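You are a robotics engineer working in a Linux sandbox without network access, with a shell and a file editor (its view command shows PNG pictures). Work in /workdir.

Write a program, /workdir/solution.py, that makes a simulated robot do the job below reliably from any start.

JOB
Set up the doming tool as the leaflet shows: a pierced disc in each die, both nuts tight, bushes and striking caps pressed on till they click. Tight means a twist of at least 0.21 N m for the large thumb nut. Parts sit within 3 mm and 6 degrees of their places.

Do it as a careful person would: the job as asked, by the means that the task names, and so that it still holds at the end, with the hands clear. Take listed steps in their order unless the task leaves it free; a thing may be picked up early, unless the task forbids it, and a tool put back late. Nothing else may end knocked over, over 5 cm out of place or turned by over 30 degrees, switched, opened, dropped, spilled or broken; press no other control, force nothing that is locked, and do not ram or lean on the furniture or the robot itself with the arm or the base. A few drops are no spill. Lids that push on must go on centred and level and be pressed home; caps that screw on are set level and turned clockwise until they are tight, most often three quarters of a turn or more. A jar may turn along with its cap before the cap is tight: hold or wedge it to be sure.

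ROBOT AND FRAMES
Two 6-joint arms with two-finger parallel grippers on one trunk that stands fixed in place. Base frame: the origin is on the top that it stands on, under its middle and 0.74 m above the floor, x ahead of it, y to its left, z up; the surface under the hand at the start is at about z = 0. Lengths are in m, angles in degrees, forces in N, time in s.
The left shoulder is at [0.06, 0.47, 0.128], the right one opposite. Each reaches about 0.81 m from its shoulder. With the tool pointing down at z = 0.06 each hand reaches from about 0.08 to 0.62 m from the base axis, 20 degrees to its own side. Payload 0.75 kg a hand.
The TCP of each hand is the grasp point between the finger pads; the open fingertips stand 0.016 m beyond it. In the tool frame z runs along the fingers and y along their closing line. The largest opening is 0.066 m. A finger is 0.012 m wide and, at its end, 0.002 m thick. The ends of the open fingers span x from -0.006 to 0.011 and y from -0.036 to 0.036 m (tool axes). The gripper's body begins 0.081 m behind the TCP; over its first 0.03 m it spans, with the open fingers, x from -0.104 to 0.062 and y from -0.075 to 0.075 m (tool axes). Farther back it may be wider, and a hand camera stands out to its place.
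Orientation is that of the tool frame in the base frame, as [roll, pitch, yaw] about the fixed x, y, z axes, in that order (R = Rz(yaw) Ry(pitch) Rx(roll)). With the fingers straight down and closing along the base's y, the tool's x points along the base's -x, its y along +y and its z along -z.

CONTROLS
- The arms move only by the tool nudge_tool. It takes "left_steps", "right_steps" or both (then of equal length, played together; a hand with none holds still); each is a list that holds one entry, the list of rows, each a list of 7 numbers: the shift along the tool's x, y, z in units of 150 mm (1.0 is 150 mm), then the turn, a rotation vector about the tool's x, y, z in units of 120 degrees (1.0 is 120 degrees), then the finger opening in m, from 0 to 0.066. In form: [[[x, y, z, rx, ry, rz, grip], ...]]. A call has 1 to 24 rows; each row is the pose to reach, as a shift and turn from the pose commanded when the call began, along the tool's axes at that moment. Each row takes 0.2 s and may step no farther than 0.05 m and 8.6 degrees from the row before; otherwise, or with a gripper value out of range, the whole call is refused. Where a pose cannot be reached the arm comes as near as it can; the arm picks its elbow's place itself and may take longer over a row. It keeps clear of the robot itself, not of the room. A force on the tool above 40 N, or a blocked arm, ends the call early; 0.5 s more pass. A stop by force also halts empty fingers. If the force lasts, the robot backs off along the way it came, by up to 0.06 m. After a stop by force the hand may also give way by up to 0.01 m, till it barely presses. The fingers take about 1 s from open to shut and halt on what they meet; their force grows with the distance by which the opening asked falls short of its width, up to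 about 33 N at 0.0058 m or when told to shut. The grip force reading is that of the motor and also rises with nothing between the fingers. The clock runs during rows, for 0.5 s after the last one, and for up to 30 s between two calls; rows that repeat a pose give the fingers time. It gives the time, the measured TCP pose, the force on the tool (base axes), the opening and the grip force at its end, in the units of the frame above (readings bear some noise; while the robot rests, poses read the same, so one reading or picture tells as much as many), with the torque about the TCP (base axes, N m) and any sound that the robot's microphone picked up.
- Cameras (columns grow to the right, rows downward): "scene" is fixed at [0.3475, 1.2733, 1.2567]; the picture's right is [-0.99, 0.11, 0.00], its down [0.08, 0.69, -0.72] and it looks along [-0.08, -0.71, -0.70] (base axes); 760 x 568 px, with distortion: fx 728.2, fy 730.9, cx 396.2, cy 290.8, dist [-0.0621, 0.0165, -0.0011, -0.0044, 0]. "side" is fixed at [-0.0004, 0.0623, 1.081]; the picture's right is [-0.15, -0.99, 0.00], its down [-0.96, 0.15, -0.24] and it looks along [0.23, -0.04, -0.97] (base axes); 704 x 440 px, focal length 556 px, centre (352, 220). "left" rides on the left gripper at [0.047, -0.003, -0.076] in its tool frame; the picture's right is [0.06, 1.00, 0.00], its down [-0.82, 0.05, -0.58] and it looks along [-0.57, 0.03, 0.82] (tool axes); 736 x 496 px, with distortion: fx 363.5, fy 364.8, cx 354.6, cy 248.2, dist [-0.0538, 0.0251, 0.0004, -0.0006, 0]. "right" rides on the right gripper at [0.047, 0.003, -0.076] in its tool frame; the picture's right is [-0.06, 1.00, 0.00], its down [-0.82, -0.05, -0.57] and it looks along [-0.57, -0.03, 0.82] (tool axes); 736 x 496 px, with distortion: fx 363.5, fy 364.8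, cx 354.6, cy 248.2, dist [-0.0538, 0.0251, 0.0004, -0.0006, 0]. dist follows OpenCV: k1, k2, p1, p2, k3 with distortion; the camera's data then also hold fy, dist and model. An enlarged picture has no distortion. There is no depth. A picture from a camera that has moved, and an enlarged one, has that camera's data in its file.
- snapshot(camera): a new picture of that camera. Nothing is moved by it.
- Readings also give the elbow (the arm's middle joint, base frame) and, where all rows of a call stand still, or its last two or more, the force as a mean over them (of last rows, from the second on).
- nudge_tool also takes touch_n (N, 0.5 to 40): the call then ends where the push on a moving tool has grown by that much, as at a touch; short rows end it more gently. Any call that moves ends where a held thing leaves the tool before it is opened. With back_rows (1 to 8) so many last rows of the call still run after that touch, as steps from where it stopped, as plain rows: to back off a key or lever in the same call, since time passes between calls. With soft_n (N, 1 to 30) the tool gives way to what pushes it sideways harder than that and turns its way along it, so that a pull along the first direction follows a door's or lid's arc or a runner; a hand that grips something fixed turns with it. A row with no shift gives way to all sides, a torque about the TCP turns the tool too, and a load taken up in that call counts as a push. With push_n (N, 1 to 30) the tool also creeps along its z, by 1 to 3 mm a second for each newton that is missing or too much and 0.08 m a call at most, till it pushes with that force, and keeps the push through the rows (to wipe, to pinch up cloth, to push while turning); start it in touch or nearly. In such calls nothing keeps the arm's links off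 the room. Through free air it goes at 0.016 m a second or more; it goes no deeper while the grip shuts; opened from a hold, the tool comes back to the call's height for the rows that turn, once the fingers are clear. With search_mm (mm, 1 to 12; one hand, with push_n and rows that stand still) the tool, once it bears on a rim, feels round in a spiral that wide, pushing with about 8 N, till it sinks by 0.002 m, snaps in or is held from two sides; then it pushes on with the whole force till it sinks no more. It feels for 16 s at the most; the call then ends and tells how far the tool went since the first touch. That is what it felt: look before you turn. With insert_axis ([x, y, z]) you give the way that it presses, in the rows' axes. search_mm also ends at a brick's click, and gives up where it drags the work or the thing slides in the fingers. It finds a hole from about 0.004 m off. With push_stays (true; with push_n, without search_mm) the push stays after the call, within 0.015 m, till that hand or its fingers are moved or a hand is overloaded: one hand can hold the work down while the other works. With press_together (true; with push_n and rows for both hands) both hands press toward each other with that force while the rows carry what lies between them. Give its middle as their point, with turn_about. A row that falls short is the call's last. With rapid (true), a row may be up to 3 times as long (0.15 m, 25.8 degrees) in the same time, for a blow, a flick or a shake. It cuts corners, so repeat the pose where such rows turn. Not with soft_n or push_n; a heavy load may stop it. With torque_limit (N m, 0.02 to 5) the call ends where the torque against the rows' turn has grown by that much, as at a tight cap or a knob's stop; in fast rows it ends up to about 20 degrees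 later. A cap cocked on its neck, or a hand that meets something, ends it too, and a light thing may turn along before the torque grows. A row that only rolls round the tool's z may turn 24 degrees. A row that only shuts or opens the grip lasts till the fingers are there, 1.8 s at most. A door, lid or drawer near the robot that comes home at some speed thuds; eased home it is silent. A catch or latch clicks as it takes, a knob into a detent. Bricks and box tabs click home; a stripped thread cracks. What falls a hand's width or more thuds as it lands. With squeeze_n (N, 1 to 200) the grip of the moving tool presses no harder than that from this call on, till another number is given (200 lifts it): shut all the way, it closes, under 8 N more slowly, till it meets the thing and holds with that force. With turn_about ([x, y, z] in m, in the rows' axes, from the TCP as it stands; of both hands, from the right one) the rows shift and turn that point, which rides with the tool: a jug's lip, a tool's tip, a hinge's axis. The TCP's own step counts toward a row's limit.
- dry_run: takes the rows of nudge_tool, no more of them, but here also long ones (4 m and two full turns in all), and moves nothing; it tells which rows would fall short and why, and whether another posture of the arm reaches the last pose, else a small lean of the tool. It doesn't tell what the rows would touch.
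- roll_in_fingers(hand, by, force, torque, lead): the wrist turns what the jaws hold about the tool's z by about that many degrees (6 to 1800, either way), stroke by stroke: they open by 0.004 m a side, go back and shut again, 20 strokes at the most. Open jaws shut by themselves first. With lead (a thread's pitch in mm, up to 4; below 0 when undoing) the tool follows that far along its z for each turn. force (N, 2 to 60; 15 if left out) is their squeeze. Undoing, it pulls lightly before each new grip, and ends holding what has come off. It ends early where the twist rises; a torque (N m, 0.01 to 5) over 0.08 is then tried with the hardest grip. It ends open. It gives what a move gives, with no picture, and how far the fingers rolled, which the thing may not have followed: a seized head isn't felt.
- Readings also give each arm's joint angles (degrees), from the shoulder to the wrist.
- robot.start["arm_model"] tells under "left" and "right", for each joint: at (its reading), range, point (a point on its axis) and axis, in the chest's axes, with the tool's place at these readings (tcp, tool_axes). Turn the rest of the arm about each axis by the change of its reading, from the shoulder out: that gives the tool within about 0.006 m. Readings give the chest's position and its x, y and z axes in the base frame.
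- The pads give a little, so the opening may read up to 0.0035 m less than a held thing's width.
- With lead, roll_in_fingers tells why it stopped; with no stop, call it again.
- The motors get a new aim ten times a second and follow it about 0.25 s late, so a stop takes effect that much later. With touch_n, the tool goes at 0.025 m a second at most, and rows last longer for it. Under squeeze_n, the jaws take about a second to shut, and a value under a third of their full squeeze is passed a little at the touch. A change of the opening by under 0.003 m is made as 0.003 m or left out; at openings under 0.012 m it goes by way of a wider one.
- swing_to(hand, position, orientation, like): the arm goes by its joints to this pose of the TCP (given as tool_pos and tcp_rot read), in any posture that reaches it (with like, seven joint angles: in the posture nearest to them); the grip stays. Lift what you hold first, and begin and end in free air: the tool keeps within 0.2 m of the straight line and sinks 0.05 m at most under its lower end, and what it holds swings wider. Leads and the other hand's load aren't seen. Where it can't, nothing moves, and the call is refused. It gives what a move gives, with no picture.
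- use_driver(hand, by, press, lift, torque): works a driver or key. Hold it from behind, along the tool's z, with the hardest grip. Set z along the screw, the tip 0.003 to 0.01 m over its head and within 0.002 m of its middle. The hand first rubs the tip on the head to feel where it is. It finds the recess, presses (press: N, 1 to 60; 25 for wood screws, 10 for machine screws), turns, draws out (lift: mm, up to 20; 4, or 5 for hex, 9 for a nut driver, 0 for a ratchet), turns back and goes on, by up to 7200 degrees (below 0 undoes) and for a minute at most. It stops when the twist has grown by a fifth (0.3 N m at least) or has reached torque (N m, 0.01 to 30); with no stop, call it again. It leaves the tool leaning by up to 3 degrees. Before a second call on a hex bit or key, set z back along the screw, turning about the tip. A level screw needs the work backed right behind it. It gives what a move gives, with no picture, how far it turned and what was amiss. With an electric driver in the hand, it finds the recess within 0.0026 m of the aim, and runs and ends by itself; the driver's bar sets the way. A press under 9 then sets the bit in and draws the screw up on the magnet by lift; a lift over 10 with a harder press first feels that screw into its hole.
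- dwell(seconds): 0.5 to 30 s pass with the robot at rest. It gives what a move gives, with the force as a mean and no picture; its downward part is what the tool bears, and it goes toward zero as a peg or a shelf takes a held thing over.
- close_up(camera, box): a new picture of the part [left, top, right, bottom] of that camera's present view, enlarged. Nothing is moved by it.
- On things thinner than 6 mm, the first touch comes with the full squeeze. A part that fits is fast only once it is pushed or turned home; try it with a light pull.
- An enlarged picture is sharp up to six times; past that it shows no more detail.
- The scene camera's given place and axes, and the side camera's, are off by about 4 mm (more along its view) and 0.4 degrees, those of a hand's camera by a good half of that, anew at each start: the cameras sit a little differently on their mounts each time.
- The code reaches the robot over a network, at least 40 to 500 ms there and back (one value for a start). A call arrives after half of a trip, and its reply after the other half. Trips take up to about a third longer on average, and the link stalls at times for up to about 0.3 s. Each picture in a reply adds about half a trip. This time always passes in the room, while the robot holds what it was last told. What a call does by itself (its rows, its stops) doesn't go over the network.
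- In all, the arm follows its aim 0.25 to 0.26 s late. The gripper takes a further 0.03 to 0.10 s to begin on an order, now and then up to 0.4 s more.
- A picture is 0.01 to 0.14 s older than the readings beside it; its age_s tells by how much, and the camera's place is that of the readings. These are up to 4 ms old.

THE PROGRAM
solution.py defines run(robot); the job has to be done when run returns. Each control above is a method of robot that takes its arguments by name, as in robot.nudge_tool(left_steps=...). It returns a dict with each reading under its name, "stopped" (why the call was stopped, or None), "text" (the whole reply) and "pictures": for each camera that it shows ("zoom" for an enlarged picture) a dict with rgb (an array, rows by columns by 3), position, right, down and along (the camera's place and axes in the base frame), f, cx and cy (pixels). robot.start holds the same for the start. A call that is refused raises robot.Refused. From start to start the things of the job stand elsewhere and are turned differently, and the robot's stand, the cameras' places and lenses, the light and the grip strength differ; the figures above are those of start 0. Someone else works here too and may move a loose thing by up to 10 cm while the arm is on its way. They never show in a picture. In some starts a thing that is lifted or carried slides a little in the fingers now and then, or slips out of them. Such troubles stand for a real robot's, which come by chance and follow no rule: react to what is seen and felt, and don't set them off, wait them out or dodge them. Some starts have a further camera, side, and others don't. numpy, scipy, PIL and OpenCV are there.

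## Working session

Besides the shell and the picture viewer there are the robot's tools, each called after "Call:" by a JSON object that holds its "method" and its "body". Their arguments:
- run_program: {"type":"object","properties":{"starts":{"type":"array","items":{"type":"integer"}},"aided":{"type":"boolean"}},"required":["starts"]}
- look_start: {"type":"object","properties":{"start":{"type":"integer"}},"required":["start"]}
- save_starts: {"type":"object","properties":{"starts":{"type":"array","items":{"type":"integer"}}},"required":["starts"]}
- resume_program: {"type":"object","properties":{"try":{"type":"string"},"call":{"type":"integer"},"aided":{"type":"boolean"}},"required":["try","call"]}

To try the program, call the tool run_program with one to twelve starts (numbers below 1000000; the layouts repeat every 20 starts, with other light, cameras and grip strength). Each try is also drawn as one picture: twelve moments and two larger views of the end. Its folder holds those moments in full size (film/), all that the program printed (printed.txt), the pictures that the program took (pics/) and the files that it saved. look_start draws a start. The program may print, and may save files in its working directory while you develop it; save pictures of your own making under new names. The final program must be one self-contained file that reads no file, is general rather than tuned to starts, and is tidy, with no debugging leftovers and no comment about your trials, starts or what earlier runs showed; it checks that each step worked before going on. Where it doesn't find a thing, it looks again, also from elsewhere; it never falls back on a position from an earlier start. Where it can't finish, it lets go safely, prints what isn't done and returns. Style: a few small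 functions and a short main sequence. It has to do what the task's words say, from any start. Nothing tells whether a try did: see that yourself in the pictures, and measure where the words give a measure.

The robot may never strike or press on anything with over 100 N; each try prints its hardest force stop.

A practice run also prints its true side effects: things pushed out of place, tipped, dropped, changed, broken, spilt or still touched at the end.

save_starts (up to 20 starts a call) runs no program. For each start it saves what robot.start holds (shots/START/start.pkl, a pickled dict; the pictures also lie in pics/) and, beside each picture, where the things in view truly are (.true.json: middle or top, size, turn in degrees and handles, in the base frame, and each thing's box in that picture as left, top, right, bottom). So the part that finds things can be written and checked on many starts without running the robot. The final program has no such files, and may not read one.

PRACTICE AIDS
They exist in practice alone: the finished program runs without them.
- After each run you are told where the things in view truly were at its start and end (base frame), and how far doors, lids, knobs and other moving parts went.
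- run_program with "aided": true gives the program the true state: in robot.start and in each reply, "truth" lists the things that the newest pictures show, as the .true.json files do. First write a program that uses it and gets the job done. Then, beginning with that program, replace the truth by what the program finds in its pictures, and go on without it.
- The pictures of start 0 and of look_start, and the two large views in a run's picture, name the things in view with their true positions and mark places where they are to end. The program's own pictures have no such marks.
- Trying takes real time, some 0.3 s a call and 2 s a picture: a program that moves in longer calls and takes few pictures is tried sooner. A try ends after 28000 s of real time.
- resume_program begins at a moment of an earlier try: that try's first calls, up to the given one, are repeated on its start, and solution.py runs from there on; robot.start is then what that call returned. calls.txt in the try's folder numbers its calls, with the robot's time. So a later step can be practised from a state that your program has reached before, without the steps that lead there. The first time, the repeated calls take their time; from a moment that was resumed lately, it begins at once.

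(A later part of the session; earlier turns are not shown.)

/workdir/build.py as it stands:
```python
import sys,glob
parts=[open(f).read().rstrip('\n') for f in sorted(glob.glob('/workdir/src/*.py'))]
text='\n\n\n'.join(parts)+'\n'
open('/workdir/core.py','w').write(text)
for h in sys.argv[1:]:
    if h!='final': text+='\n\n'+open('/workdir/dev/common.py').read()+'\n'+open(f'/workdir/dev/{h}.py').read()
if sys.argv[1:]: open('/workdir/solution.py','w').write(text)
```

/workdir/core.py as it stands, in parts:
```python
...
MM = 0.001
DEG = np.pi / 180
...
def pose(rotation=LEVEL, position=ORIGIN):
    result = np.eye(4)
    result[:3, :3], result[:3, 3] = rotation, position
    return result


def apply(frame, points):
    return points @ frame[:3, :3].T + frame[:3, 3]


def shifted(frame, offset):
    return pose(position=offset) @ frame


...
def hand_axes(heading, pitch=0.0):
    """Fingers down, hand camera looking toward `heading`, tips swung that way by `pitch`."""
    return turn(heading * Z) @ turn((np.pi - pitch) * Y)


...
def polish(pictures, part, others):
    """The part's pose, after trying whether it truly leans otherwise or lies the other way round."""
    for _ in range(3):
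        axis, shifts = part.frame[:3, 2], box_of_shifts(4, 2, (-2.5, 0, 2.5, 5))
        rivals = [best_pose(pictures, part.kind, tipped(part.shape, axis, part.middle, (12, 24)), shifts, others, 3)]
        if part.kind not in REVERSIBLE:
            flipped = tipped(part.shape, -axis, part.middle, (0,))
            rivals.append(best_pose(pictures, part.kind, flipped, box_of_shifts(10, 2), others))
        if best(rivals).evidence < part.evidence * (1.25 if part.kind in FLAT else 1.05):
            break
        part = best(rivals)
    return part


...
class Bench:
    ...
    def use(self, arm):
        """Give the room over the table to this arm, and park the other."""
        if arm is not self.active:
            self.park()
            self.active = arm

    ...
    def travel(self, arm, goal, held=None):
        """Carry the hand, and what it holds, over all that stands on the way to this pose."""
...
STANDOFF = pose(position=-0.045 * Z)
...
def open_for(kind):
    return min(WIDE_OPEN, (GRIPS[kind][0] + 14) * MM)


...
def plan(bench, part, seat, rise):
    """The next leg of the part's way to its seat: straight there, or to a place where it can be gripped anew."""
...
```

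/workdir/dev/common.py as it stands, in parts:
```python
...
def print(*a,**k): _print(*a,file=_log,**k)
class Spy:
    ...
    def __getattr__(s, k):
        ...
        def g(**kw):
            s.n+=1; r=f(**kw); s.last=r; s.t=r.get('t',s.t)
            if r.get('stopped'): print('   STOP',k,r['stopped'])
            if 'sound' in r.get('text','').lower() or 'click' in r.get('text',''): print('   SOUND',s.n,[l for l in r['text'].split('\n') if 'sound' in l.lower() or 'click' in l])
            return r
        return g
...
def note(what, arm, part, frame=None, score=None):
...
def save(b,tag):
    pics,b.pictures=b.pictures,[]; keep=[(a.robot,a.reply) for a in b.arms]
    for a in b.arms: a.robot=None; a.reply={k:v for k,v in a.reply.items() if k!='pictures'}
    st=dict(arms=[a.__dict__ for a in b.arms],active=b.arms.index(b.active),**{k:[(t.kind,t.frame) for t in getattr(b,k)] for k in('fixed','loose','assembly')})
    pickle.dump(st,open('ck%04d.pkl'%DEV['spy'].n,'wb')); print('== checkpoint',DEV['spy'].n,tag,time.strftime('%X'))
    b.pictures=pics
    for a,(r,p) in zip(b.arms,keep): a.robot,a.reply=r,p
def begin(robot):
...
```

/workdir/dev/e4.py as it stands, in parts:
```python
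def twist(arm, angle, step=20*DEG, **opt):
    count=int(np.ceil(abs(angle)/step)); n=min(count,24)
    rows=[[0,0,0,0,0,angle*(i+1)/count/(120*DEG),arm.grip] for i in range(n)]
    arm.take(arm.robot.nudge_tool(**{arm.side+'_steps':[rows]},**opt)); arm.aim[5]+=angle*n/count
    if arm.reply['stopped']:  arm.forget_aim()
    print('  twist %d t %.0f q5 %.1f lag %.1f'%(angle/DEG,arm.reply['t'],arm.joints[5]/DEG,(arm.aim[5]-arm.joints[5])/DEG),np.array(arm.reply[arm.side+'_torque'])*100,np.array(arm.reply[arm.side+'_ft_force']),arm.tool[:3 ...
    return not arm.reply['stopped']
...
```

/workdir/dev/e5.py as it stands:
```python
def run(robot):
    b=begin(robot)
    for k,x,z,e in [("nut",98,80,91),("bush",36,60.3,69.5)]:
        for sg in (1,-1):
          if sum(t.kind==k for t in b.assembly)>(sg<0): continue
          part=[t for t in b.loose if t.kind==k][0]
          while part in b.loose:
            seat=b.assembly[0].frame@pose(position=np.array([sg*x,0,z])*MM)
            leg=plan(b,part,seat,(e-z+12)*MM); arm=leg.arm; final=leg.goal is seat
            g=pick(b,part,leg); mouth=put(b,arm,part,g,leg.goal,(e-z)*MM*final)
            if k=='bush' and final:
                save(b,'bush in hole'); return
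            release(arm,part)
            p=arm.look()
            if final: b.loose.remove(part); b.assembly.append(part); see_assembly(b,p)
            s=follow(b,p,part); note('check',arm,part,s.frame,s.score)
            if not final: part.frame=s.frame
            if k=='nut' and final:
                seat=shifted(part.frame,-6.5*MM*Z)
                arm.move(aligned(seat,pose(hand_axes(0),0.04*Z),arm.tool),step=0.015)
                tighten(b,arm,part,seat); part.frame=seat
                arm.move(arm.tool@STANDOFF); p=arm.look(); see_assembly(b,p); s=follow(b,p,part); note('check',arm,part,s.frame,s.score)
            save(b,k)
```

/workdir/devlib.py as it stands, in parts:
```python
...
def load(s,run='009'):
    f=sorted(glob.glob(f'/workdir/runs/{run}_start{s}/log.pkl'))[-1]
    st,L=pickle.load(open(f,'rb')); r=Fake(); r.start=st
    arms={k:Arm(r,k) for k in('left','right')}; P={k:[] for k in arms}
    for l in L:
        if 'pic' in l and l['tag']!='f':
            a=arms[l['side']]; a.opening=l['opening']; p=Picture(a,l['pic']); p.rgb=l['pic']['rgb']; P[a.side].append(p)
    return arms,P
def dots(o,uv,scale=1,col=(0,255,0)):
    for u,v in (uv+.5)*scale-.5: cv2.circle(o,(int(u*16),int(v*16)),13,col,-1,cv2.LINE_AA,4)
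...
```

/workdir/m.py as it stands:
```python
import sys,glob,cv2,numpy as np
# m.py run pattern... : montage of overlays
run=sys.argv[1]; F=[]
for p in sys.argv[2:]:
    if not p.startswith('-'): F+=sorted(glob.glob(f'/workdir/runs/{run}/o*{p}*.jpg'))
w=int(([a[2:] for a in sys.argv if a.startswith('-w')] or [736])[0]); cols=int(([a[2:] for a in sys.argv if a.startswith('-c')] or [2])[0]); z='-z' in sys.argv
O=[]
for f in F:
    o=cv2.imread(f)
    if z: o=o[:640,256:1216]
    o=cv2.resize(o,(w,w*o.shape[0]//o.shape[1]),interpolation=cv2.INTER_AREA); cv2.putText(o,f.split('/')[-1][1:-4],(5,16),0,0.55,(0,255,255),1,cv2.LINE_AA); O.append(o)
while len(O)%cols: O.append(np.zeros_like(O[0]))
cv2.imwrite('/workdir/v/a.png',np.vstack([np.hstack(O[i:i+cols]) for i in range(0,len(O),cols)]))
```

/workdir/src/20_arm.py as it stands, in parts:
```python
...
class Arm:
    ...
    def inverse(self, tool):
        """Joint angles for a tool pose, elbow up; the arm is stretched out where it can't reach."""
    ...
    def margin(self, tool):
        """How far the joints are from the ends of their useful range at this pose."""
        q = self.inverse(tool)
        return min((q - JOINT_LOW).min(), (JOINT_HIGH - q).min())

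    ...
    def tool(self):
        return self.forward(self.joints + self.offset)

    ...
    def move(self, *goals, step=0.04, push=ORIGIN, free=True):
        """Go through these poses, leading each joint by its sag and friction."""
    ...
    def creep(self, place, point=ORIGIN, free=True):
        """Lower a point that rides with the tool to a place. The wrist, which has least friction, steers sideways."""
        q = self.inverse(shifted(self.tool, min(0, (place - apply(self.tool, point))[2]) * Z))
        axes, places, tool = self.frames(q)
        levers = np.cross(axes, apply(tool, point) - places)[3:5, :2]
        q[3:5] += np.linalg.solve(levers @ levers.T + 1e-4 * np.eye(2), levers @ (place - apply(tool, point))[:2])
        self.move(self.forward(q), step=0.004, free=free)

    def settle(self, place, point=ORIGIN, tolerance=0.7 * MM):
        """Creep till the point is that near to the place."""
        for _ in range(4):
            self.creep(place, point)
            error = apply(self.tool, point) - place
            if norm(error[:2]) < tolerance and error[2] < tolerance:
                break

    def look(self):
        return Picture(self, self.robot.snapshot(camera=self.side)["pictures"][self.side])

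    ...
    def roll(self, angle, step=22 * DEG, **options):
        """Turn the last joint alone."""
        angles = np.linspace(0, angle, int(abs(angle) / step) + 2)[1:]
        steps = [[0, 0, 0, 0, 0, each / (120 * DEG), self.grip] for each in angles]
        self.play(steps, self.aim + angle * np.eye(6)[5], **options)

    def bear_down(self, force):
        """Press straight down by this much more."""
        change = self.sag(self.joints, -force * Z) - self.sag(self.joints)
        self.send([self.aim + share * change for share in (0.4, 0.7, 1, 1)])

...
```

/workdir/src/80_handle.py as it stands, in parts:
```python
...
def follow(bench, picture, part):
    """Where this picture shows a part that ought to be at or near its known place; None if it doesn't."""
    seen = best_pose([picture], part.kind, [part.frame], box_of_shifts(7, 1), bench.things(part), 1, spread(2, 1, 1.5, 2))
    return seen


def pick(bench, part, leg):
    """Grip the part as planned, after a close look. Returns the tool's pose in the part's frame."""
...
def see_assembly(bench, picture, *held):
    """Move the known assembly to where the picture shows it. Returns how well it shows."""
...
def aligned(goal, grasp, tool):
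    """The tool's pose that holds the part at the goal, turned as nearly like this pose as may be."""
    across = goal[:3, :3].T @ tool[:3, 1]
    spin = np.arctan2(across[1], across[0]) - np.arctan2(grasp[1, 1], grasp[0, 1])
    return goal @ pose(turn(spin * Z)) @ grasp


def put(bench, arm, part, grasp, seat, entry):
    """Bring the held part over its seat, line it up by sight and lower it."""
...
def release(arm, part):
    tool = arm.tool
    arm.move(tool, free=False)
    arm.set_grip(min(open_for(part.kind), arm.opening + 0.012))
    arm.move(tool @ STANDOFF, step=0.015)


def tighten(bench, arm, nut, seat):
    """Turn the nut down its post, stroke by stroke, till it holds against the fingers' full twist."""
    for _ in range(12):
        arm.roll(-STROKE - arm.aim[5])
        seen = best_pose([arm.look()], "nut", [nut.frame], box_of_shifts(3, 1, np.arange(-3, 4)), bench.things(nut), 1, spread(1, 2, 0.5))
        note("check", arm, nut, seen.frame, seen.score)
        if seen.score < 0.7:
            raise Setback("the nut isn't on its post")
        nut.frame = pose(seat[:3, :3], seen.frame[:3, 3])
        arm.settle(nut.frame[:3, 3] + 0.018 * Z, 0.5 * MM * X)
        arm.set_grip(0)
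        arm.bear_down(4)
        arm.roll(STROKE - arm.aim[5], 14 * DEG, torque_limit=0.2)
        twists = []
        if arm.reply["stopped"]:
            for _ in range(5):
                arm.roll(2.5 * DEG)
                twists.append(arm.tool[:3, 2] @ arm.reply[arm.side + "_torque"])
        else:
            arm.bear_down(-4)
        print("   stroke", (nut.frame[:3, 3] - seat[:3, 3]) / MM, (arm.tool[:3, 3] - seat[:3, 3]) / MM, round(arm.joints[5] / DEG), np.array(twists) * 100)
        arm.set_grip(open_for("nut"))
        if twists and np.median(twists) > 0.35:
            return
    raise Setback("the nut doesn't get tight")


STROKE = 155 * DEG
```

Call:
{"method": "resume_program", "body": {"try": "017_start0", "call": 317}}

```text
start 0: the program crashed; ended at 684 s after 157 calls; force stops 0; side effects: none; picture: runs/024_start0/film.png
truly, at the start (base frame, m): die bolster middle [0.328, -0.013, 0.046], turned -89.0 degrees; guide plate middle [0.333, -0.365, 0.026], turned -5.0 degrees; cup die middle [0.43, 0.332, 0.024], turned -90.0 degrees; pierced disc middle [0.35, 0.355, 0.024], turned -90.0 degrees; post sleeve middle [0.355, 0.178, 0.03], turned 39.0 degrees; thick washer middle [0.285, 0.365, 0.021], turned -90.0 degrees; doming punch middle [0.409, -0.11, 0.018], turned 175.0 degrees; cup die middle [0.43, 0.228, 0.024], turned -90.0 degrees; pierced disc middle [0.35, 0.28, 0.024], turned -90.0 degrees; post sleeve middle [0.257, 0.184, 0.03], turned 41.0 degrees; thick washer middle [0.285, 0.25, 0.021], turned -90.0 degrees; doming punch middle [0.429, -0.288, 0.044], turned -95.0 degrees; large thumb nut middle [0.243, 0.325, 0.017], turned -90.0 degrees; guide bush middle [0.334, -0.2, 0.02], turned -140.0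 degrees; striking cap middle [0.235, -0.18, 0.019], turned 144.0 degrees; large thumb nut middle [0.404, 0.151, 0.008], turned 11.0 degrees
truly, at the end (base frame, m): die bolster middle [0.328, -0.013, 0.046], turned -89.0 degrees; guide plate middle [0.328, -0.014, 0.065], turned 91.0 degrees; cup die middle [0.329, -0.049, 0.033], turned -120.0 degrees; pierced disc middle [0.329, -0.05, 0.046], turned -15.0 degrees; post sleeve middle [0.327, 0.084, 0.039], turned 25.0 degrees; doming punch middle [0.409, -0.11, 0.018], turned 175.0 degrees; cup die middle [0.327, 0.022, 0.033], turned -90.0 degrees; pierced disc middle [0.326, 0.022, 0.046], turned -117.0 degrees; thick washer middle [0.327, 0.085, 0.072], turned -113.0 degrees; doming punch middle [0.429, -0.288, 0.044], turned -95.0 degrees; large thumb nut middle [0.327, 0.085, 0.081], turned -149.0 degrees; guide bush middle [0.334, -0.2, 0.02], turned -140.0 degrees; striking cap middle [0.235, -0.18, 0.019], turned 144.0 degrees; large thumb nut middle [0.404, 0.151, 0.008], turned 11.0 degrees; guide bush middle [0.341, -0.28, 0.02], turned -95.0 degrees; striking cap middle [0.239, -0.256, 0.019], turned -3.0 degrees
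Traceback (most recent call last):
  File "solution.py", line 1316, in run
    tighten(b,arm,part,seat); part.frame=seat
    ~~~~~~~^^^^^^^^^^^^^^^^^
  File "solution.py", line 1230, in tighten
    raise Setback("the nut doesn't get tight")
<run_path>.Setback: the nut doesn't get tight
```

```bash
cd /workdir && cat runs/024_start0/log.txt | cut -c1-200; tail -5 runs/024_start0/printed.txt
```

```text
 322  469s l nut pick [ 1.6 -0.4 -1.1][ 0.2 -1.2  0.1] 0.98
 325  473s l nut grip open 28.1 force 33.1 [ 0.7  0.1 18.3
 329  479s l nut hand [ 0.1 -0.2 19.1] [ -2.4  -0.1 -57.2] 0.29
 329  479s l bolster assembly [-0.4  0.5 -0.4][-0.  -0.  -0.2] 0.69
 330  481s l nut settled [ 0.5  0.4 -1.6][ 0.   0.3 -0.1] [  7.2 -11.   -0.7] 28.1
 331  481s l nut hand [ 0.9 -0.2 19.5] [ -4.   -0.1 -57.2] 0.51
 331  481s l bolster assembly [ 0.2 -0.1  0. ][-0.  0.  0.] 0.68
 332  482s l nut settled [0.6 0.  0.1][ 1.   0.9 -0.2] [ 1.1 -2.5  2.8] 28.1
 333  483s l nut lower [ 0.7  0.3 10.8 Fz 3 28.1
 334  485s l nut lower [0.2 0.4 9.5 Fz 8 28.1
 335  486s l nut lower [0.  0.4 5.9 Fz 3 28.1
 336  487s l nut lower [-1.   0.7  0.9 Fz 10 28.1
 337  488s l nut lower [-0.9  0.7  0.9 Fz 12 28.1
 338  490s l nut lower [-0.9  0.6  0.8 Fz 12 28.1
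 342  493s l bolster assembly [-0.2  0.   0. ][-0.  -0.  -0.2] 0.73
 342  493s l nut check [ 0.2 -0.4 -1.2][ 0.8 -0.9 -0. ] 1.08
 345  497s l nut check [-1.   0.7  1.7][ 0.2 -0.1  0. ] 1.00
   stroke [-1.   0.7  8.2] [-1.1  0.8 23.4] 155 []
 353  514s l nut check [-0.3 -0.1 -1.6][ 0.2  0.2 -0. ] 1.01
   stroke [-1.3  0.7  6.6] [-1.5  1.  20.3] 155 []
 363  533s l nut check [ 0.2  0.9 -1.6][ 0.  -0.1  0. ] 0.91
   stroke [-1.1  1.5  4.9] [-1.8  1.3 18.9] 155 []
 374  553s l nut check [-0.1  0.1 -1.4][0.2 0.1 0. ] 0.85
   stroke [-1.2  1.6  3.6] [-1.5  0.8 18. ] 155 []
 382  571s l nut check [ 0.1 -0.5 -0.3][-0.  -0.1  0. ] 0.93
   stroke [-1.1  1.1  3.3] [-1.9  1.4 16.7] 155 []
 391  588s l nut check [ 0.  -0.4 -1. ][ 0.1 -0.2  0. ] 1.09
   stroke [-1.1  0.6  2.3] [-1.7  1.  16.2] 155 []
 399  603s l nut check [-0.   0.1 -1.1][ 0.4 -0.1 -0. ] 1.05
   stroke [-1.1  0.8  1.2] [-0.7  0.5 16.4] 155 []
 407  618s l nut check [ 0.1  0.  -1.1][ 0.2 -0.1  0. ] 1.11
   STOP nudge_tool stopped in row 4 (left hand): the torque grew by the amount asked; the commanded pose is now the measured one
   stroke [-1.   0.8  0.1] [ 1.4  3.8 17.1] -110 [-42.8 -57.  -61.7 -59.2 -44.8]
 420  631s l nut check [ 0.1  0.1 -0. ][ 0.2 -0.2  0. ] 1.09
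   STOP nudge_tool stopped in row 3 (left hand): the torque grew by the amount asked; the commanded pose is now the measured one
   stroke [-1.   0.8  0.1] [-0.9 -2.  16.7] -134 [-42.1 -58.  -52.  -57.  -50. ]
 432  642s l nut check [-0.2  0.1  0.3][ 0.2 -0.1  0. ] 1.10
   STOP nudge_tool stopped in row 3 (left hand): the torque grew by the amount asked; the commanded pose is now the measured one
   stroke [-1.2  1.   0.4] [-1.3 -2.9 16.7] -130 [-44.1 -45.  -42.9 -51.  -41. ]
 446  655s l nut check [ 0.1 -0.1 -0.5][ 0.3 -0.1 -0. ] 1.09
   STOP nudge_tool stopped in row 3 (left hand): the torque grew by the amount asked; the commanded pose is now the measured one
   stroke [-1.1  0.9 -0.1] [-1.8 -3.7 16.7] -129 [-46.1 -51.9 -36.  -44.9 -37. ]
 461  670s l nut check [ 0.   0.5 -0.2][ 0.  -0.2  0. ] 1.09
   STOP nudge_tool stopped in row 5 (left hand): the torque grew by the amount asked; the commanded pose is now the measured one
   stroke [-1.1  1.3 -0.3] [ 6.5  7.9 16.1] -97 [-52.5 -49.8 -48.4 -26.5 -17.6]
    tighten(b,arm,part,seat); part.frame=seat
    ~~~~~~~^^^^^^^^^^^^^^^^^
  File "solution.py", line 1230, in tighten
    raise Setback("the nut doesn't get tight")
<run_path>.Setback: the nut doesn't get tight
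```

```bash
cd /workdir && python3 - <<'EOF'
s=open('src/80_handle.py').read()
s=s.replace("twists.append(arm.tool[:3, 2] @","twists.append(-arm.tool[:3, 2] @").replace("for _ in range(5):\n                arm.roll(2.5","for _ in range(3):\n                arm.roll(3").replace("0.018 * Z, 0.5 * MM * X)","0.019 * Z, 1.2 * MM * X)").replace("14 * DEG, torque_limit","12 * DEG, torque_limit").replace("STROKE = 155","STROKE = 140")
open('src/80_handle.py','w').write(s)
EOF
python3 build.py e5
```

```text
(no output)
```

Call:
{"method": "resume_program", "body": {"try": "017_start0", "call": 317}}

```text
start 0: the program crashed; ended at 711 s after 147 calls; force stops 0; side effects: none; picture: runs/025_start0/film.png
truly, at the start (base frame, m): die bolster middle [0.328, -0.013, 0.046], turned -89.0 degrees; guide plate middle [0.333, -0.365, 0.026], turned -5.0 degrees; cup die middle [0.43, 0.332, 0.024], turned -90.0 degrees; pierced disc middle [0.35, 0.355, 0.024], turned -90.0 degrees; post sleeve middle [0.355, 0.178, 0.03], turned 39.0 degrees; thick washer middle [0.285, 0.365, 0.021], turned -90.0 degrees; doming punch middle [0.409, -0.11, 0.018], turned 175.0 degrees; cup die middle [0.43, 0.228, 0.024], turned -90.0 degrees; pierced disc middle [0.35, 0.28, 0.024], turned -90.0 degrees; post sleeve middle [0.257, 0.184, 0.03], turned 41.0 degrees; thick washer middle [0.285, 0.25, 0.021], turned -90.0 degrees; doming punch middle [0.429, -0.288, 0.044], turned -95.0 degrees; large thumb nut middle [0.243, 0.325, 0.017], turned -90.0 degrees; guide bush middle [0.334, -0.2, 0.02], turned -140.0 degrees; striking cap middle [0.235, -0.18, 0.019], turned 144.0 degrees; large thumb nut middle [0.404, 0.151, 0.008], turned 11.0 degrees
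truly, at the end (base frame, m): die bolster middle [0.328, -0.017, 0.046], turned -88.0 degrees; guide plate middle [0.329, -0.017, 0.065], turned 93.0 degrees; cup die middle [0.33, -0.052, 0.033], turned -119.0 degrees; pierced disc middle [0.329, -0.053, 0.046], turned -14.0 degrees; post sleeve middle [0.324, 0.081, 0.039], turned 26.0 degrees; thick washer middle [0.332, -0.114, 0.072], turned -136.0 degrees; doming punch middle [0.409, -0.11, 0.018], turned 175.0 degrees; cup die middle [0.326, 0.019, 0.033], turned -88.0 degrees; pierced disc middle [0.325, 0.019, 0.046], turned -115.0 degrees; post sleeve middle [0.333, -0.115, 0.039], turned 56.0 degrees; thick washer middle [0.324, 0.081, 0.072], turned -112.0 degrees; doming punch middle [0.429, -0.288, 0.044], turned -95.0 degrees; large thumb nut middle [0.324, 0.081, 0.081], turned -142.0 degrees; guide bush middle [0.334, -0.2, 0.02], turned -140.0 degrees; striking cap middle [0.235, -0.18, 0.019], turned 144.0 degrees; large thumb nut middle [0.332, -0.115, 0.088], turned 84.0 degrees
Traceback (most recent call last):
  File "solution.py", line 1316, in run
    tighten(b,arm,part,seat); part.frame=seat
    ~~~~~~~^^^^^^^^^^^^^^^^^
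  File "solution.py", line 1218, in tighten
    arm.roll(STROKE - arm.aim[5], 12 * DEG, torque_limit=0.2)
    ~~~~~~~~^^^^^^^^^^^^^^^^^^^^^^^^^^^^^^^^^^^^^^^^^^^^^^^^^
  File "solution.py", line 211, in roll
    self.play(steps, self.aim + angle * np.eye(6)[5], **options)
    ~~~~~~~~~^^^^^^^^^^^^^^^^^^^^^^^^^^^^^^^^^^^^^^^^^^^^^^^^^^^
  File "solution.py", line 205, in play
    raise Setback(self.reply["stopped"])
<run_path>.Setback: stopped in row 23 (left hand): the held thing left the tool; the commanded pose is now the measured one
```

```bash
cd /workdir && cat runs/025_start0/log.txt | grep -v 'nut check'| cut -c1-200; tail -5 runs/025_start0/printed.txt | cut -c1-200
```

```text
 322  469s l nut pick [ 1.5 -0.5 -1. ][ 0.1 -1.3  0.1] 1.01
 325  473s l nut grip open 28.1 force 32.8 [ 0.7  0.2 18. 
 329  479s l nut hand [-0.6 -0.1 18.3] [ -0.3  -0.2 -57.3] 0.51
 329  479s l bolster assembly [-0.4  0.6 -0.1][ 0.   0.  -0.2] 0.69
 330  481s l nut settled [ 1.6  0.9 -0.3][-0.1  0.   0. ] [  7.6 -10.5   0.1] 28.1
 331  481s l nut hand [-0.6  0.1 18.6] [ -0.3  -0.1 -57.3] 0.54
 331  481s l bolster assembly [ 0.3 -0.1 -0.4][-0.  -0.  -0.1] 0.70
 333  483s l nut settled [ 0.4  0.2 -0.7][-0.7  0.   0.8] [ 1.5 -1.7  2.6] 28.1
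 334  484s l nut lower [-1.8 -0.4  8.6 Fz 4 28.1
 335  486s l nut lower [-1.1 -0.1  3.9 Fz 4 28.1
 336  487s l nut lower [-0.5 -0.5 -0.3 Fz 11 28.1
 340  490s l bolster assembly [-0.5  0.  -0.1][-0. -0. -0.] 0.71
   stroke [-1.   0.8  8.4] [-1.9  0.7 24.4] 140 []
   stroke [-1.1  1.1  6.3] [-3.1  0.8 21.1] 140 []
   stroke [-1.2  1.5  5.1] [-1.6  0.7 19.1] 140 []
   stroke [-1.1  1.1  4.4] [-1.9  0.7 18.4] 140 []
   stroke [-1.1  1.4  3.2] [-1.9  0.4 18. ] 140 []
   stroke [-1.3  1.9  1.8] [-1.7  0.5 17.4] 140 []
   stroke [-1.1  0.9  2.1] [-1.3  0.5 17.6] 140 []
   stroke [-1.   0.6  1.6] [-1.4  0.6 17.5] 140 []
   STOP nudge_tool stopped in row 3 (left hand): the torque grew by the amount asked; the commanded pose is now the measured one
   stroke [-1.1  1.3 -0.7] [ 1.5  3.7 18.1] -112 [48.1 66.3 55.1]
 428  645s l bolster assembly [-1.   0.7 -0.2][-0. -0. -0.] 0.55
== checkpoint 428 nut 05:20:57
 431  650s l nut pick [-0.2 -0.7 -0. ][-1.5  0.1  0.1] 1.19
 434  655s l nut grip open 28.9 force 33.0 [-1.9  4.  15.9
 441  675s l nut hand [-4.5  0.5 16.6] [ 28.1   0.  -50. ] 0.57
 441  675s l bolster assembly [ 0.2  0.4 -0. ][ 0.  0. -0.] 0.69
 442  677s l nut settled [-1.4  0.9 -1.5][ 0.4 -0.  -0. ] [-0.3 -1.5  3. ] 28.9
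 443  677s l nut hand [-4.2  0.3 16.9] [ 27.   -0.  -50.6] 0.62
 443  677s l bolster assembly [-0.1 -0.  -0.1][ 0.  0. -0.] 0.70
 446  680s l nut settled [ 0.1  0.7 -5.1][-0.3 -0.9 -0. ] [ 1.6 -8.2  3. ] 28.9
 447  681s l nut lower [0.4 0.3 2.5 Fz 2 28.9
 448  683s l nut lower [ 0.3 -0.2  1.4 Fz 6 28.9
 449  684s l nut lower [ 0.3 -0.2  1.4 Fz 4 28.9
 450  685s l nut lower [ 0.3 -0.3  1.3 Fz 10 28.5
 454  689s l bolster assembly [-0.2 -0.1  0.2][-0.  -0.   0.1] 0.74
   STOP nudge_tool stopped in row 23 (left hand): the held thing left the tool; the commanded pose is now the measured one
    self.play(steps, self.aim + angle * np.eye(6)[5], **options)
    ~~~~~~~~~^^^^^^^^^^^^^^^^^^^^^^^^^^^^^^^^^^^^^^^^^^^^^^^^^^^
  File "solution.py", line 205, in play
    raise Setback(self.reply["stopped"])
<run_path>.Setback: stopped in row 23 (left hand): the held thing left the tool; the commanded pose is now the measured one
```

```bash
cd /workdir && python3 - <<'EOF'
s=open('src/80_handle.py').read()
s=s.replace('''def tighten(bench, arm, nut, seat):
    """Turn the nut down its post, stroke by stroke, till it holds against the fingers' full twist."""
''','''def upright_over(bench, point, wrist):
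    """The arm that best reaches this point with its fingers straight down, and its pose with this wrist angle."""
    options = []
    for arm in bench.arms:
        tool = pose(hand_axes(arm.inverse(pose(hand_axes(0), point))[0] - wrist), point)
        options.append((arm.margin(tool @ STANDOFF) - norm(point - arm.shoulder), arm, tool))
    return max(options, key=lambda option: option[0])[1:]


def tighten(bench, nut, seat):
    """Turn the nut down its post, stroke by stroke, till it holds against the fingers' full twist."""
    arm, tool = upright_over(bench, nut.frame[:3, 3] + 0.035 * Z, -STROKE)
    bench.use(arm)
    arm.grip = open_for("nut")
    bench.travel(arm, tool)
''').replace("> 0.35:\n            return","> 0.35:\n            return arm")
open('src/80_handle.py','w').write(s)
s=open('dev/e5.py').read()
s=s.replace("                arm.move(aligned(seat,pose(hand_axes(0),0.04*Z),arm.tool),step=0.015)\n","").replace("tighten(b,arm,part,seat)","arm=tighten(b,part,seat)")
open('dev/e5.py','w').write(s)
EOF
echo '{"try":"025_start0","call":428}' > dev/resume.json; python3 build.py e5
```

```text
(no output)
```

Call:
{"method": "resume_program", "body": {"try": "025_start0", "call": 428}}

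```text
start 0: the program ran to its end; ended at 825 s after 101 calls; force stops 0; side effects: guide plate is still touched; guide bush is still touched; picture: runs/026_start0/film.png
truly, at the start (base frame, m): die bolster middle [0.328, -0.013, 0.046], turned -89.0 degrees; guide plate middle [0.333, -0.365, 0.026], turned -5.0 degrees; cup die middle [0.43, 0.332, 0.024], turned -90.0 degrees; pierced disc middle [0.35, 0.355, 0.024], turned -90.0 degrees; post sleeve middle [0.355, 0.178, 0.03], turned 39.0 degrees; thick washer middle [0.285, 0.365, 0.021], turned -90.0 degrees; doming punch middle [0.409, -0.11, 0.018], turned 175.0 degrees; cup die middle [0.43, 0.228, 0.024], turned -90.0 degrees; pierced disc middle [0.35, 0.28, 0.024], turned -90.0 degrees; post sleeve middle [0.257, 0.184, 0.03], turned 41.0 degrees; thick washer middle [0.285, 0.25, 0.021], turned -90.0 degrees; doming punch middle [0.429, -0.288, 0.044], turned -95.0 degrees; large thumb nut middle [0.243, 0.325, 0.017], turned -90.0 degrees; guide bush middle [0.334, -0.2, 0.02], turned -140.0 degrees; striking cap middle [0.235, -0.18, 0.019], turned 144.0 degrees; large thumb nut middle [0.404, 0.151, 0.008], turned 11.0 degrees
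truly, at the end (base frame, m): die bolster middle [0.328, -0.013, 0.046], turned -89.0 degrees; guide plate middle [0.328, -0.014, 0.065], turned 91.0 degrees; cup die middle [0.329, -0.049, 0.033], turned -120.0 degrees; pierced disc middle [0.329, -0.05, 0.046], turned -15.0 degrees; post sleeve middle [0.327, 0.084, 0.039], turned 25.0 degrees; doming punch middle [0.409, -0.11, 0.018], turned 175.0 degrees; cup die middle [0.327, 0.022, 0.033], turned -90.0 degrees; pierced disc middle [0.326, 0.022, 0.046], turned -117.0 degrees; thick washer middle [0.327, 0.085, 0.072], turned -113.0 degrees; doming punch middle [0.429, -0.288, 0.044], turned -95.0 degrees; large thumb nut middle [0.327, 0.085, 0.081], turned -144.0 degrees; guide bush middle [0.334, -0.2, 0.02], turned -140.0 degrees; striking cap middle [0.235, -0.18, 0.019], turned 144.0 degrees; large thumb nut middle [0.33, -0.111, 0.084], turned 133.0 degrees; guide bush middle [0.328, 0.023, 0.072], turned -64.0 degrees; striking cap middle [0.239, -0.256, 0.019], turned -3.0 degrees
```

```bash
cd /workdir && cat runs/026_start0/log.txt | cut -c1-200 | tail -n +10; tail -5 runs/026_start0/printed.txt | cut -c1-200; python3 m.py 026_start0 bush -c3 -w600 -z
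```

```text
 447  682s l nut lower [-0.4  0.1  1.3 Fz 8 28.9
 448  683s l nut lower [-0.4  0.   1.2 Fz 8 28.9
 449  684s l nut lower [-0.3  0.   1.2 Fz 10 28.9
 453  688s l bolster assembly [ 0.  -0.2  0.2][-0.  -0.   0.1] 0.68
 453  688s l nut check [ 0.2 -0.1  1.2][-1.1 -1.9  0.4] 1.25
 461  710s r nut check [ 0.7  0.7 -0.9][-0.1  0.  -0. ] 1.08
   stroke [0.7 0.7 5.6] [ 1.6 -1.3 17.6] 140 []
 472  728s r nut check [0.5 0.2 0.1][-0.1 -0.2 -0. ] 0.95
   stroke [1.2 1.  5.7] [ 1.7 -1.1 15.8] 140 []
 480  743s r nut check [-0.4  0.  -1.5][-0.1 -0.1  0. ] 0.93
   stroke [0.8 1.  4.2] [ 1.4 -2.1 15.1] 140 []
 488  759s r nut check [ 0.3 -0.1 -0.6][-0.1 -0.4 -0. ] 0.96
   stroke [1.1 0.9 3.7] [ 1.6 -1.2 14.3] 140 []
 498  778s r nut check [ 0.3  0.1 -0.7][-0.1 -0.2  0. ] 0.94
   STOP nudge_tool stopped in row 24 (right hand): the torque grew by the amount asked; the commanded pose is now the measured one
   stroke [1.4 1.  3. ] [ 1.2  0.2 13.5] 130 [48.4 56.4 55.6]
 511  797s r bolster assembly [ 0.8 -0.9 -0. ][-0.  -0.   0.1] 0.66
 511  797s r nut check [ 0.1 -0.4  2. ][-2.3 -1.  -0. ] 1.11
== checkpoint 511 nut 05:31:48
 514  804s r bush pick [ 1.3  0.4 -0.2][-0.   0.  -0.1] 1.24
 517  809s r bush grip open 51.5 force 32.6 [ 1.5  0.9 26.1
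 521  816s r bush hand [ 5.6 -0.5 25.9] [ -9.2  -0.4 -56.5] 0.77
 521  816s r bolster assembly [-0.2 -0.4  0.8][ 0.  0. -0.] 0.63
 522  817s r bush settled [ 2.  -0.5  1.5][ 0.3 -0.2 -0.1] [1.3 0.6 2. ] 51.5
 523  817s r bush hand [ 5.9 -0.3 25.9] [ -9.4  -0.5 -56.5] 0.76
 523  817s r bolster assembly [-0.  -0.   0.2][-0.   0.   0.2] 0.68
 524  819s r bush settled [-0.2  0.2 -0.7][ 0.2  0.5 -0.1] [1.5 1.3 2.3] 51.5
 525  820s r bush lower [-0.4  0.5  6.5 Fz 2 51.5
 526  821s r bush lower [0.1 0.1 2.5 Fz 3 51.5
 527  822s r bush lower [0.3 0.8 0.7 Fz 8 51.5
 528  823s r bush lower [0.3 0.9 0.7 Fz 8 51.5
 529  825s r bush lower [0.3 1.  0.6 Fz 10 51.5
== checkpoint 529 bush in hole 05:32:28
```

```bash
cd /workdir && cat >> src/80_handle.py <<'EOF'


def press(bench, part, span, top):
    """Press the part home with the fingertips, `span` apart on its top."""
    place, tips = apply(part.frame, top * Z), np.array([6, 0, 16.6]) * MM
    arm, tool = upright_over(bench, place + 0.04 * Z, 0)
    bench.use(arm)
    arm.grip = span
    bench.travel(arm, tool)
    seen = follow(bench, arm.look(), part)
    note("check", arm, part, seen.frame, seen.score)
    place = apply(seen.frame, top * Z)
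    arm.move(shifted(tool, place + 0.01 * Z - apply(tool, tips)), step=0.012)
    arm.settle(place + 0.003 * Z, tips)
    arm.creep(place - 0.003 * Z, tips, free=False)
    for _ in range(6):
        print((apply(arm.tool, tips) - place) / MM, arm.reply[arm.side + "_ft_force"], arm.reply.get("sound"))
        arm.bear_down(5)
    print(arm.reply["text"], list(arm.reply))
    arm.move(shifted(arm.tool, 0.04 * Z), step=0.015)
    return arm
EOF
cat > dev/e6.py <<'EOF'
def run(robot):
    b=begin(robot); arm=b.active
    part=min([t for t in b.loose if t.kind=='bush'],key=lambda t:norm(t.middle-arm.tool[:3,3]))
    release(arm,part); b.loose.remove(part); b.assembly.append(part)
    press(b,part,0.044,0.0217)
    p=arm.look(); see_assembly(b,p); s=follow(b,p,part); note('check',arm,part,s.frame,s.score); save(b,'bush')
    for k,x,z,e in [("punch",36,46.4,82),("cap",36,108,116.1)]:
          sg=np.sign((inv(b.assembly[0].frame)@part.frame)[0,3])
          part=max([t for t in b.loose if t.kind==k],key=lambda t:t.frame[2,2])
          while part in b.loose:
            seat=b.assembly[0].frame@pose(position=np.array([sg*x,0,z])*MM)
            leg=plan(b,part,seat,(e-z+12)*MM); arm=leg.arm; final=leg.goal is seat
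            g=pick(b,part,leg); mouth=put(b,arm,part,g,leg.goal,(e-z)*MM*final)
            release(arm,part)
            p=arm.look()
            if final: b.loose.remove(part); b.assembly.append(part); see_assembly(b,p)
            s=follow(b,p,part); note('check',arm,part,s.frame,s.score)
            if not final: part.frame=s.frame
            save(b,k)
    arm=press(b,part,0.012,0.0185)
    p=arm.look(); see_assembly(b,p); s=follow(b,p,part); note('check',arm,part,s.frame,s.score); save(b,'cap')
EOF
echo '{"try":"026_start0","call":529}' > dev/resume.json; python3 build.py e6
```

```text
(no output)
```

Call:
{"method": "resume_program", "body": {"try": "026_start0", "call": 529}}

```text
start 0: the program ran to its end; ended at 949 s after 88 calls; force stops 0; side effects: none; picture: runs/027_start0/film.png
truly, at the start (base frame, m): die bolster middle [0.328, -0.013, 0.046], turned -89.0 degrees; guide plate middle [0.333, -0.365, 0.026], turned -5.0 degrees; cup die middle [0.43, 0.332, 0.024], turned -90.0 degrees; pierced disc middle [0.35, 0.355, 0.024], turned -90.0 degrees; post sleeve middle [0.355, 0.178, 0.03], turned 39.0 degrees; thick washer middle [0.285, 0.365, 0.021], turned -90.0 degrees; doming punch middle [0.409, -0.11, 0.018], turned 175.0 degrees; cup die middle [0.43, 0.228, 0.024], turned -90.0 degrees; pierced disc middle [0.35, 0.28, 0.024], turned -90.0 degrees; post sleeve middle [0.257, 0.184, 0.03], turned 41.0 degrees; thick washer middle [0.285, 0.25, 0.021], turned -90.0 degrees; doming punch middle [0.429, -0.288, 0.044], turned -95.0 degrees; large thumb nut middle [0.243, 0.325, 0.017], turned -90.0 degrees; guide bush middle [0.334, -0.2, 0.02], turned -140.0 degrees; striking cap middle [0.235, -0.18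, 0.019], turned 144.0 degrees; large thumb nut middle [0.404, 0.151, 0.008], turned 11.0 degrees
truly, at the end (base frame, m): die bolster middle [0.328, -0.013, 0.046], turned -89.0 degrees; guide plate middle [0.329, -0.014, 0.065], turned 91.0 degrees; cup die middle [0.329, -0.049, 0.033], turned -120.0 degrees; pierced disc middle [0.329, -0.05, 0.046], turned -15.0 degrees; post sleeve middle [0.327, 0.084, 0.039], turned 25.0 degrees; thick washer middle [0.33, -0.111, 0.072], turned -138.0 degrees; doming punch middle [0.409, -0.11, 0.018], turned 175.0 degrees; cup die middle [0.327, 0.022, 0.033], turned -90.0 degrees; pierced disc middle [0.327, 0.022, 0.046], turned -117.0 degrees; doming punch middle [0.328, 0.023, 0.082], turned -64.0 degrees; large thumb nut middle [0.327, 0.085, 0.081], turned -144.0 degrees; guide bush middle [0.333, -0.201, 0.02], turned -140.0 degrees; striking cap middle [0.328, 0.023, 0.118], turned 159.0 degrees; guide bush middle [0.328, 0.022, 0.071], turned -64.0 degrees; striking cap middle [0.238, -0.256, 0.019], turned -3.0 degrees; doming tool leaflet middle [0.595, 0.03, 0.133], turned -89.0 degrees
```

```bash
cd /workdir && cat runs/027_start0/log.txt | cut -c1-300 | grep -v '^left_\|^right_\|^chest'; tail -5 runs/027_start0/printed.txt | cut -c1-200; python3 m.py 027_start0 '' -c4 -w480 -z
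```

```text
 537  839s l bush check [-0.   1.6 -0.1][0.3 0.1 0.1] 1.20
[ 0.2 -0.8  0.5] [5.7, -8.0, 10.6] None
[ 0.3 -0.8  0.5] [-1.1, 2.1, 11.7] None
[ 0.1 -0.7  0.1] [0.2, 1.3, 16.7] None
[-0.1 -0.4 -0.1] [-3.2, 6.4, 17.2] None
[ 0.3 -1.1 -0.6] [-0.9, 1.1, 25.0] None
[ 0.4 -1.  -0.6] [-4.2, 5.7, 27.8] None
t: 853.5
left joints allow a turn about the tool's z of: [170.0, -170.0]
 550  855s r bolster assembly [0. 0. 0.][0. 0. 0.] 0.00
 550  855s r bush check [0. 0. 0.][0. 0. 0.] 0.00
== checkpoint 550 bush 05:40:13
 555  865s r punch pick [-0.2 -0.5 -0.3][-0.   1.1 -0. ] 1.40
 558  870s r punch grip open 35.5 force 32.8 [ 2.2  1.5 54.2
 562  876s r punch hand [ 9.1 -0.9 53.7] [ -9.3   1.2 -56.5] 0.41
 562  876s r bolster assembly [ 0.7 -0.3 -0.1][0.  0.  0.1] 0.70
 563  877s r punch settled [1.7 0.3 0.6][-0.2  0.1 -0.1] [10.9 21.4 -0.9] 35.5
 564  877s r punch hand [ 9.6 -1.1 54. ] [ -9.7   1.1 -56.5] 0.45
 564  877s r bolster assembly [ 0.  -0.3  0.1][0.  0.  0.1] 0.71
 565  878s r punch settled [ 0.1  0.4 -0.7][-0.4  0.8  0. ] [10.5 20.7 -1.5] 35.5
 566  880s r punch lower [ 1.3 -0.9 34.3 Fz -1 35.5
 567  881s r punch lower [ 0.4  0.1 32.2 Fz -2 35.5
 568  882s r punch lower [-0.3 -0.8 26.9 Fz -2 35.5
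 569  884s r punch lower [-0.6 -0.  11.3 Fz -2 35.5
 570  885s r punch lower [-0.4  0.6 -0.3 Fz 2 35.5
 574  889s r bolster assembly [-0.1  0.1 -0. ][0.  0.  0.1] 0.75
 574  889s r punch check [-1.  -0.9  0.2][-0.7  0.9 -0.1] 1.40
== checkpoint 574 punch 05:40:49
 577  894s r cap pick [ 0.3  0.8 -0.6][-0.6 -0.1  0. ] 1.22
 580  899s r cap grip open 36.7 force 33.3 [ 2.3  1.  17.7
 584  905s r cap hand [ 4.  -0.6 18.2] [ -9.9  -0.1 -56.4] 0.71
 584  905s r bolster assembly [ 0.   0.2 -0.1][ 0.   0.  -0.1] 0.75
 585  906s r cap settled [ 0.2 -0.6 -0.1][-0.1 -0.1  0.1] [ 9.8 17.2  3.5] 36.7
 586  906s r cap hand [ 4.1 -0.7 18.3] [ -9.7  -0.1 -56.5] 0.67
 586  906s r bolster assembly [ 0.  -0.1 -0.1][ 0.   0.  -0.1] 0.70
 590  911s r cap settled [-0.3  0.8 -0.9][ 0.5 -0.5  0.1] [ 0.7  1.3 -1.5] 36.7
 591  912s r cap lower [2.1 1.3 8.  Fz 3 36.7
 592  914s r cap lower [1.6 1.5 8.  Fz 2 36.7
 593  915s r cap lower [0.5 1.6 1.8 Fz 6 36.7
 594  916s r cap lower [1.  2.2 1.5 Fz 11 36.7
 595  917s r cap lower [1.  2.4 1.3 Fz 9 36.7
 599  921s r bolster assembly [-0.  -0.3  0.6][0.  0.  0.2] 0.60
 599  921s r cap check [0.9 0.7 0.8][-0.2  0.2 -0.1] 1.18
== checkpoint 599 cap 05:41:28
 604  932s l cap check [ 0.4  2.3 -0.8][ 1.3 -0.5 -0.1] 1.20
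[ 0.  -0.7  2. ] [8.4, -14.0, 4.0] None
[-0.5  1.2  2. ] [0.6, -1.0, 4.1] None
[-0.2  1.7  1.8] [-1.5, 2.7, 6.5] None
[-0.2  1.7  1.7] [-3.8, 4.8, 9.4] None
[-0.3  1.2  0.6] [-5.1, 4.4, 14.1] None
[-0.2  1.   0.6] [4.6, -10.3, 24.2] None
t: 946.9
left joints allow a turn about the tool's z of: [170.0, -170.0]
 617  949s l bolster assembly [-0.3  2.2 -0.3][-0.   0.  -0.2] 0.68
 617  949s l cap check [ 0.5 -0.8 -2. ][ 0.8  0.  -0.1] 1.18
== checkpoint 617 cap 05:42:03
```

```bash
cd /workdir && grep -n 'chest axes' runs/027_start0/log.txt | cut -c1-700; cat runs/027_start0/printed.txt | cut -c1-600; grep -il 'click\|sound\|heard' runs/*/log.txt runs/*/printed.txt runs/*/calls.txt
```

```text
27:chest axes: [[1.0, 0.0, 0.0003], [0.0, 1.0, 0.0], [-0.0003, 0.0, 1.0]] ['stopped', 'text', 't', 'left_tool_pos', 'left_tcp_rot', 'left_ft_force', 'left_torque', 'left_opening', 'left_finger_force', 'left_joint angles', 'left_elbow', 'right_tool_pos', 'right_tcp_rot', 'right_ft_force', 'right_torque', 'right_opening', 'right_finger_force', 'right_joint angles', 'right_elbow', "left joints allow a turn about the tool's z of", 'chest position', 'chest axes', 'pictures']
89:chest axes: [[1.0, 0.0, 0.0003], [0.0, 1.0, 0.0], [-0.0003, 0.0, 1.0]] ['stopped', 'text', 't', 'left_tool_pos', 'left_tcp_rot', 'left_ft_force', 'left_torque', 'left_opening', 'left_finger_force', 'left_joint angles', 'left_elbow', 'right_tool_pos', 'right_tcp_rot', 'right_ft_force', 'right_torque', 'right_opening', 'right_finger_force', 'right_joint angles', 'right_elbow', "left joints allow a turn about the tool's z of", 'chest position', 'chest axes', 'pictures']
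```

View /workdir/v/a.png

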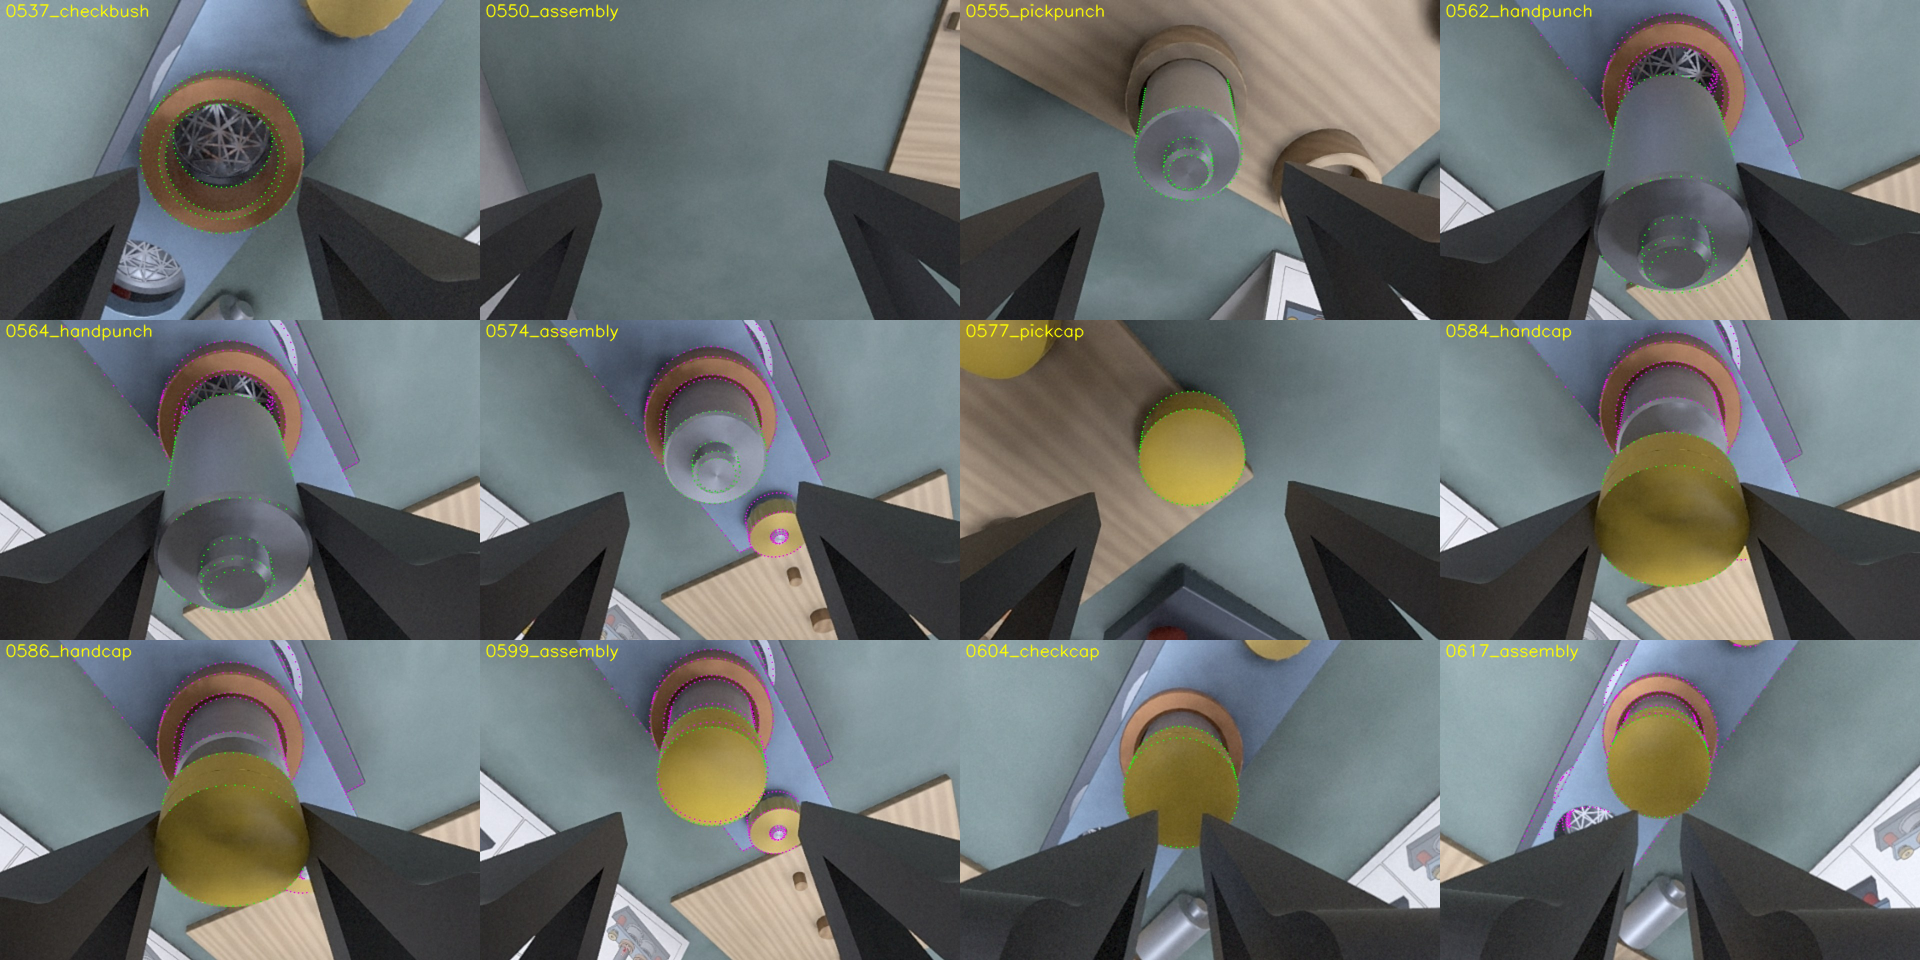

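```bash
cd /workdir && python3 - <<'EOF'
s=open('dev/common.py').read()
a=s.index("            if 'sound' in r.get"); b=s.index("            return r")
s=s[:a]+'''            odd=[l for l in r.get('text','').split('\\n') if l and not l.startswith(('t:','left_','right_','chest','left joints','right joints','stopped','picture','stops so'))]
            if odd and k!='snapshot': print('   ODD',s.n,odd,[q for q in r if not q.startswith(('left','right','chest'))])
'''+s[b:]
open('dev/common.py','w').write(s)
EOF
cat > dev/e7.py <<'EOF'
def run(robot):
    b=begin(robot); part=b.assembly[-1]
    arm=press(b,part,0.012,0.0185)
    print(arm.robot.dwell(seconds=1)['text'])
EOF
sed -i 's/    for _ in range(6):\n        print((apply/XX/; s/print(arm.reply\["text"\], list(arm.reply))/arm.bear_down(5); print((apply(arm.tool, tips) - place) \/ MM, arm.reply[arm.side + "_ft_force"])/' src/80_handle.py
echo '{"try":"027_start0","call":599}' > dev/resume.json; python3 build.py e7
```

```text
(no output)
```

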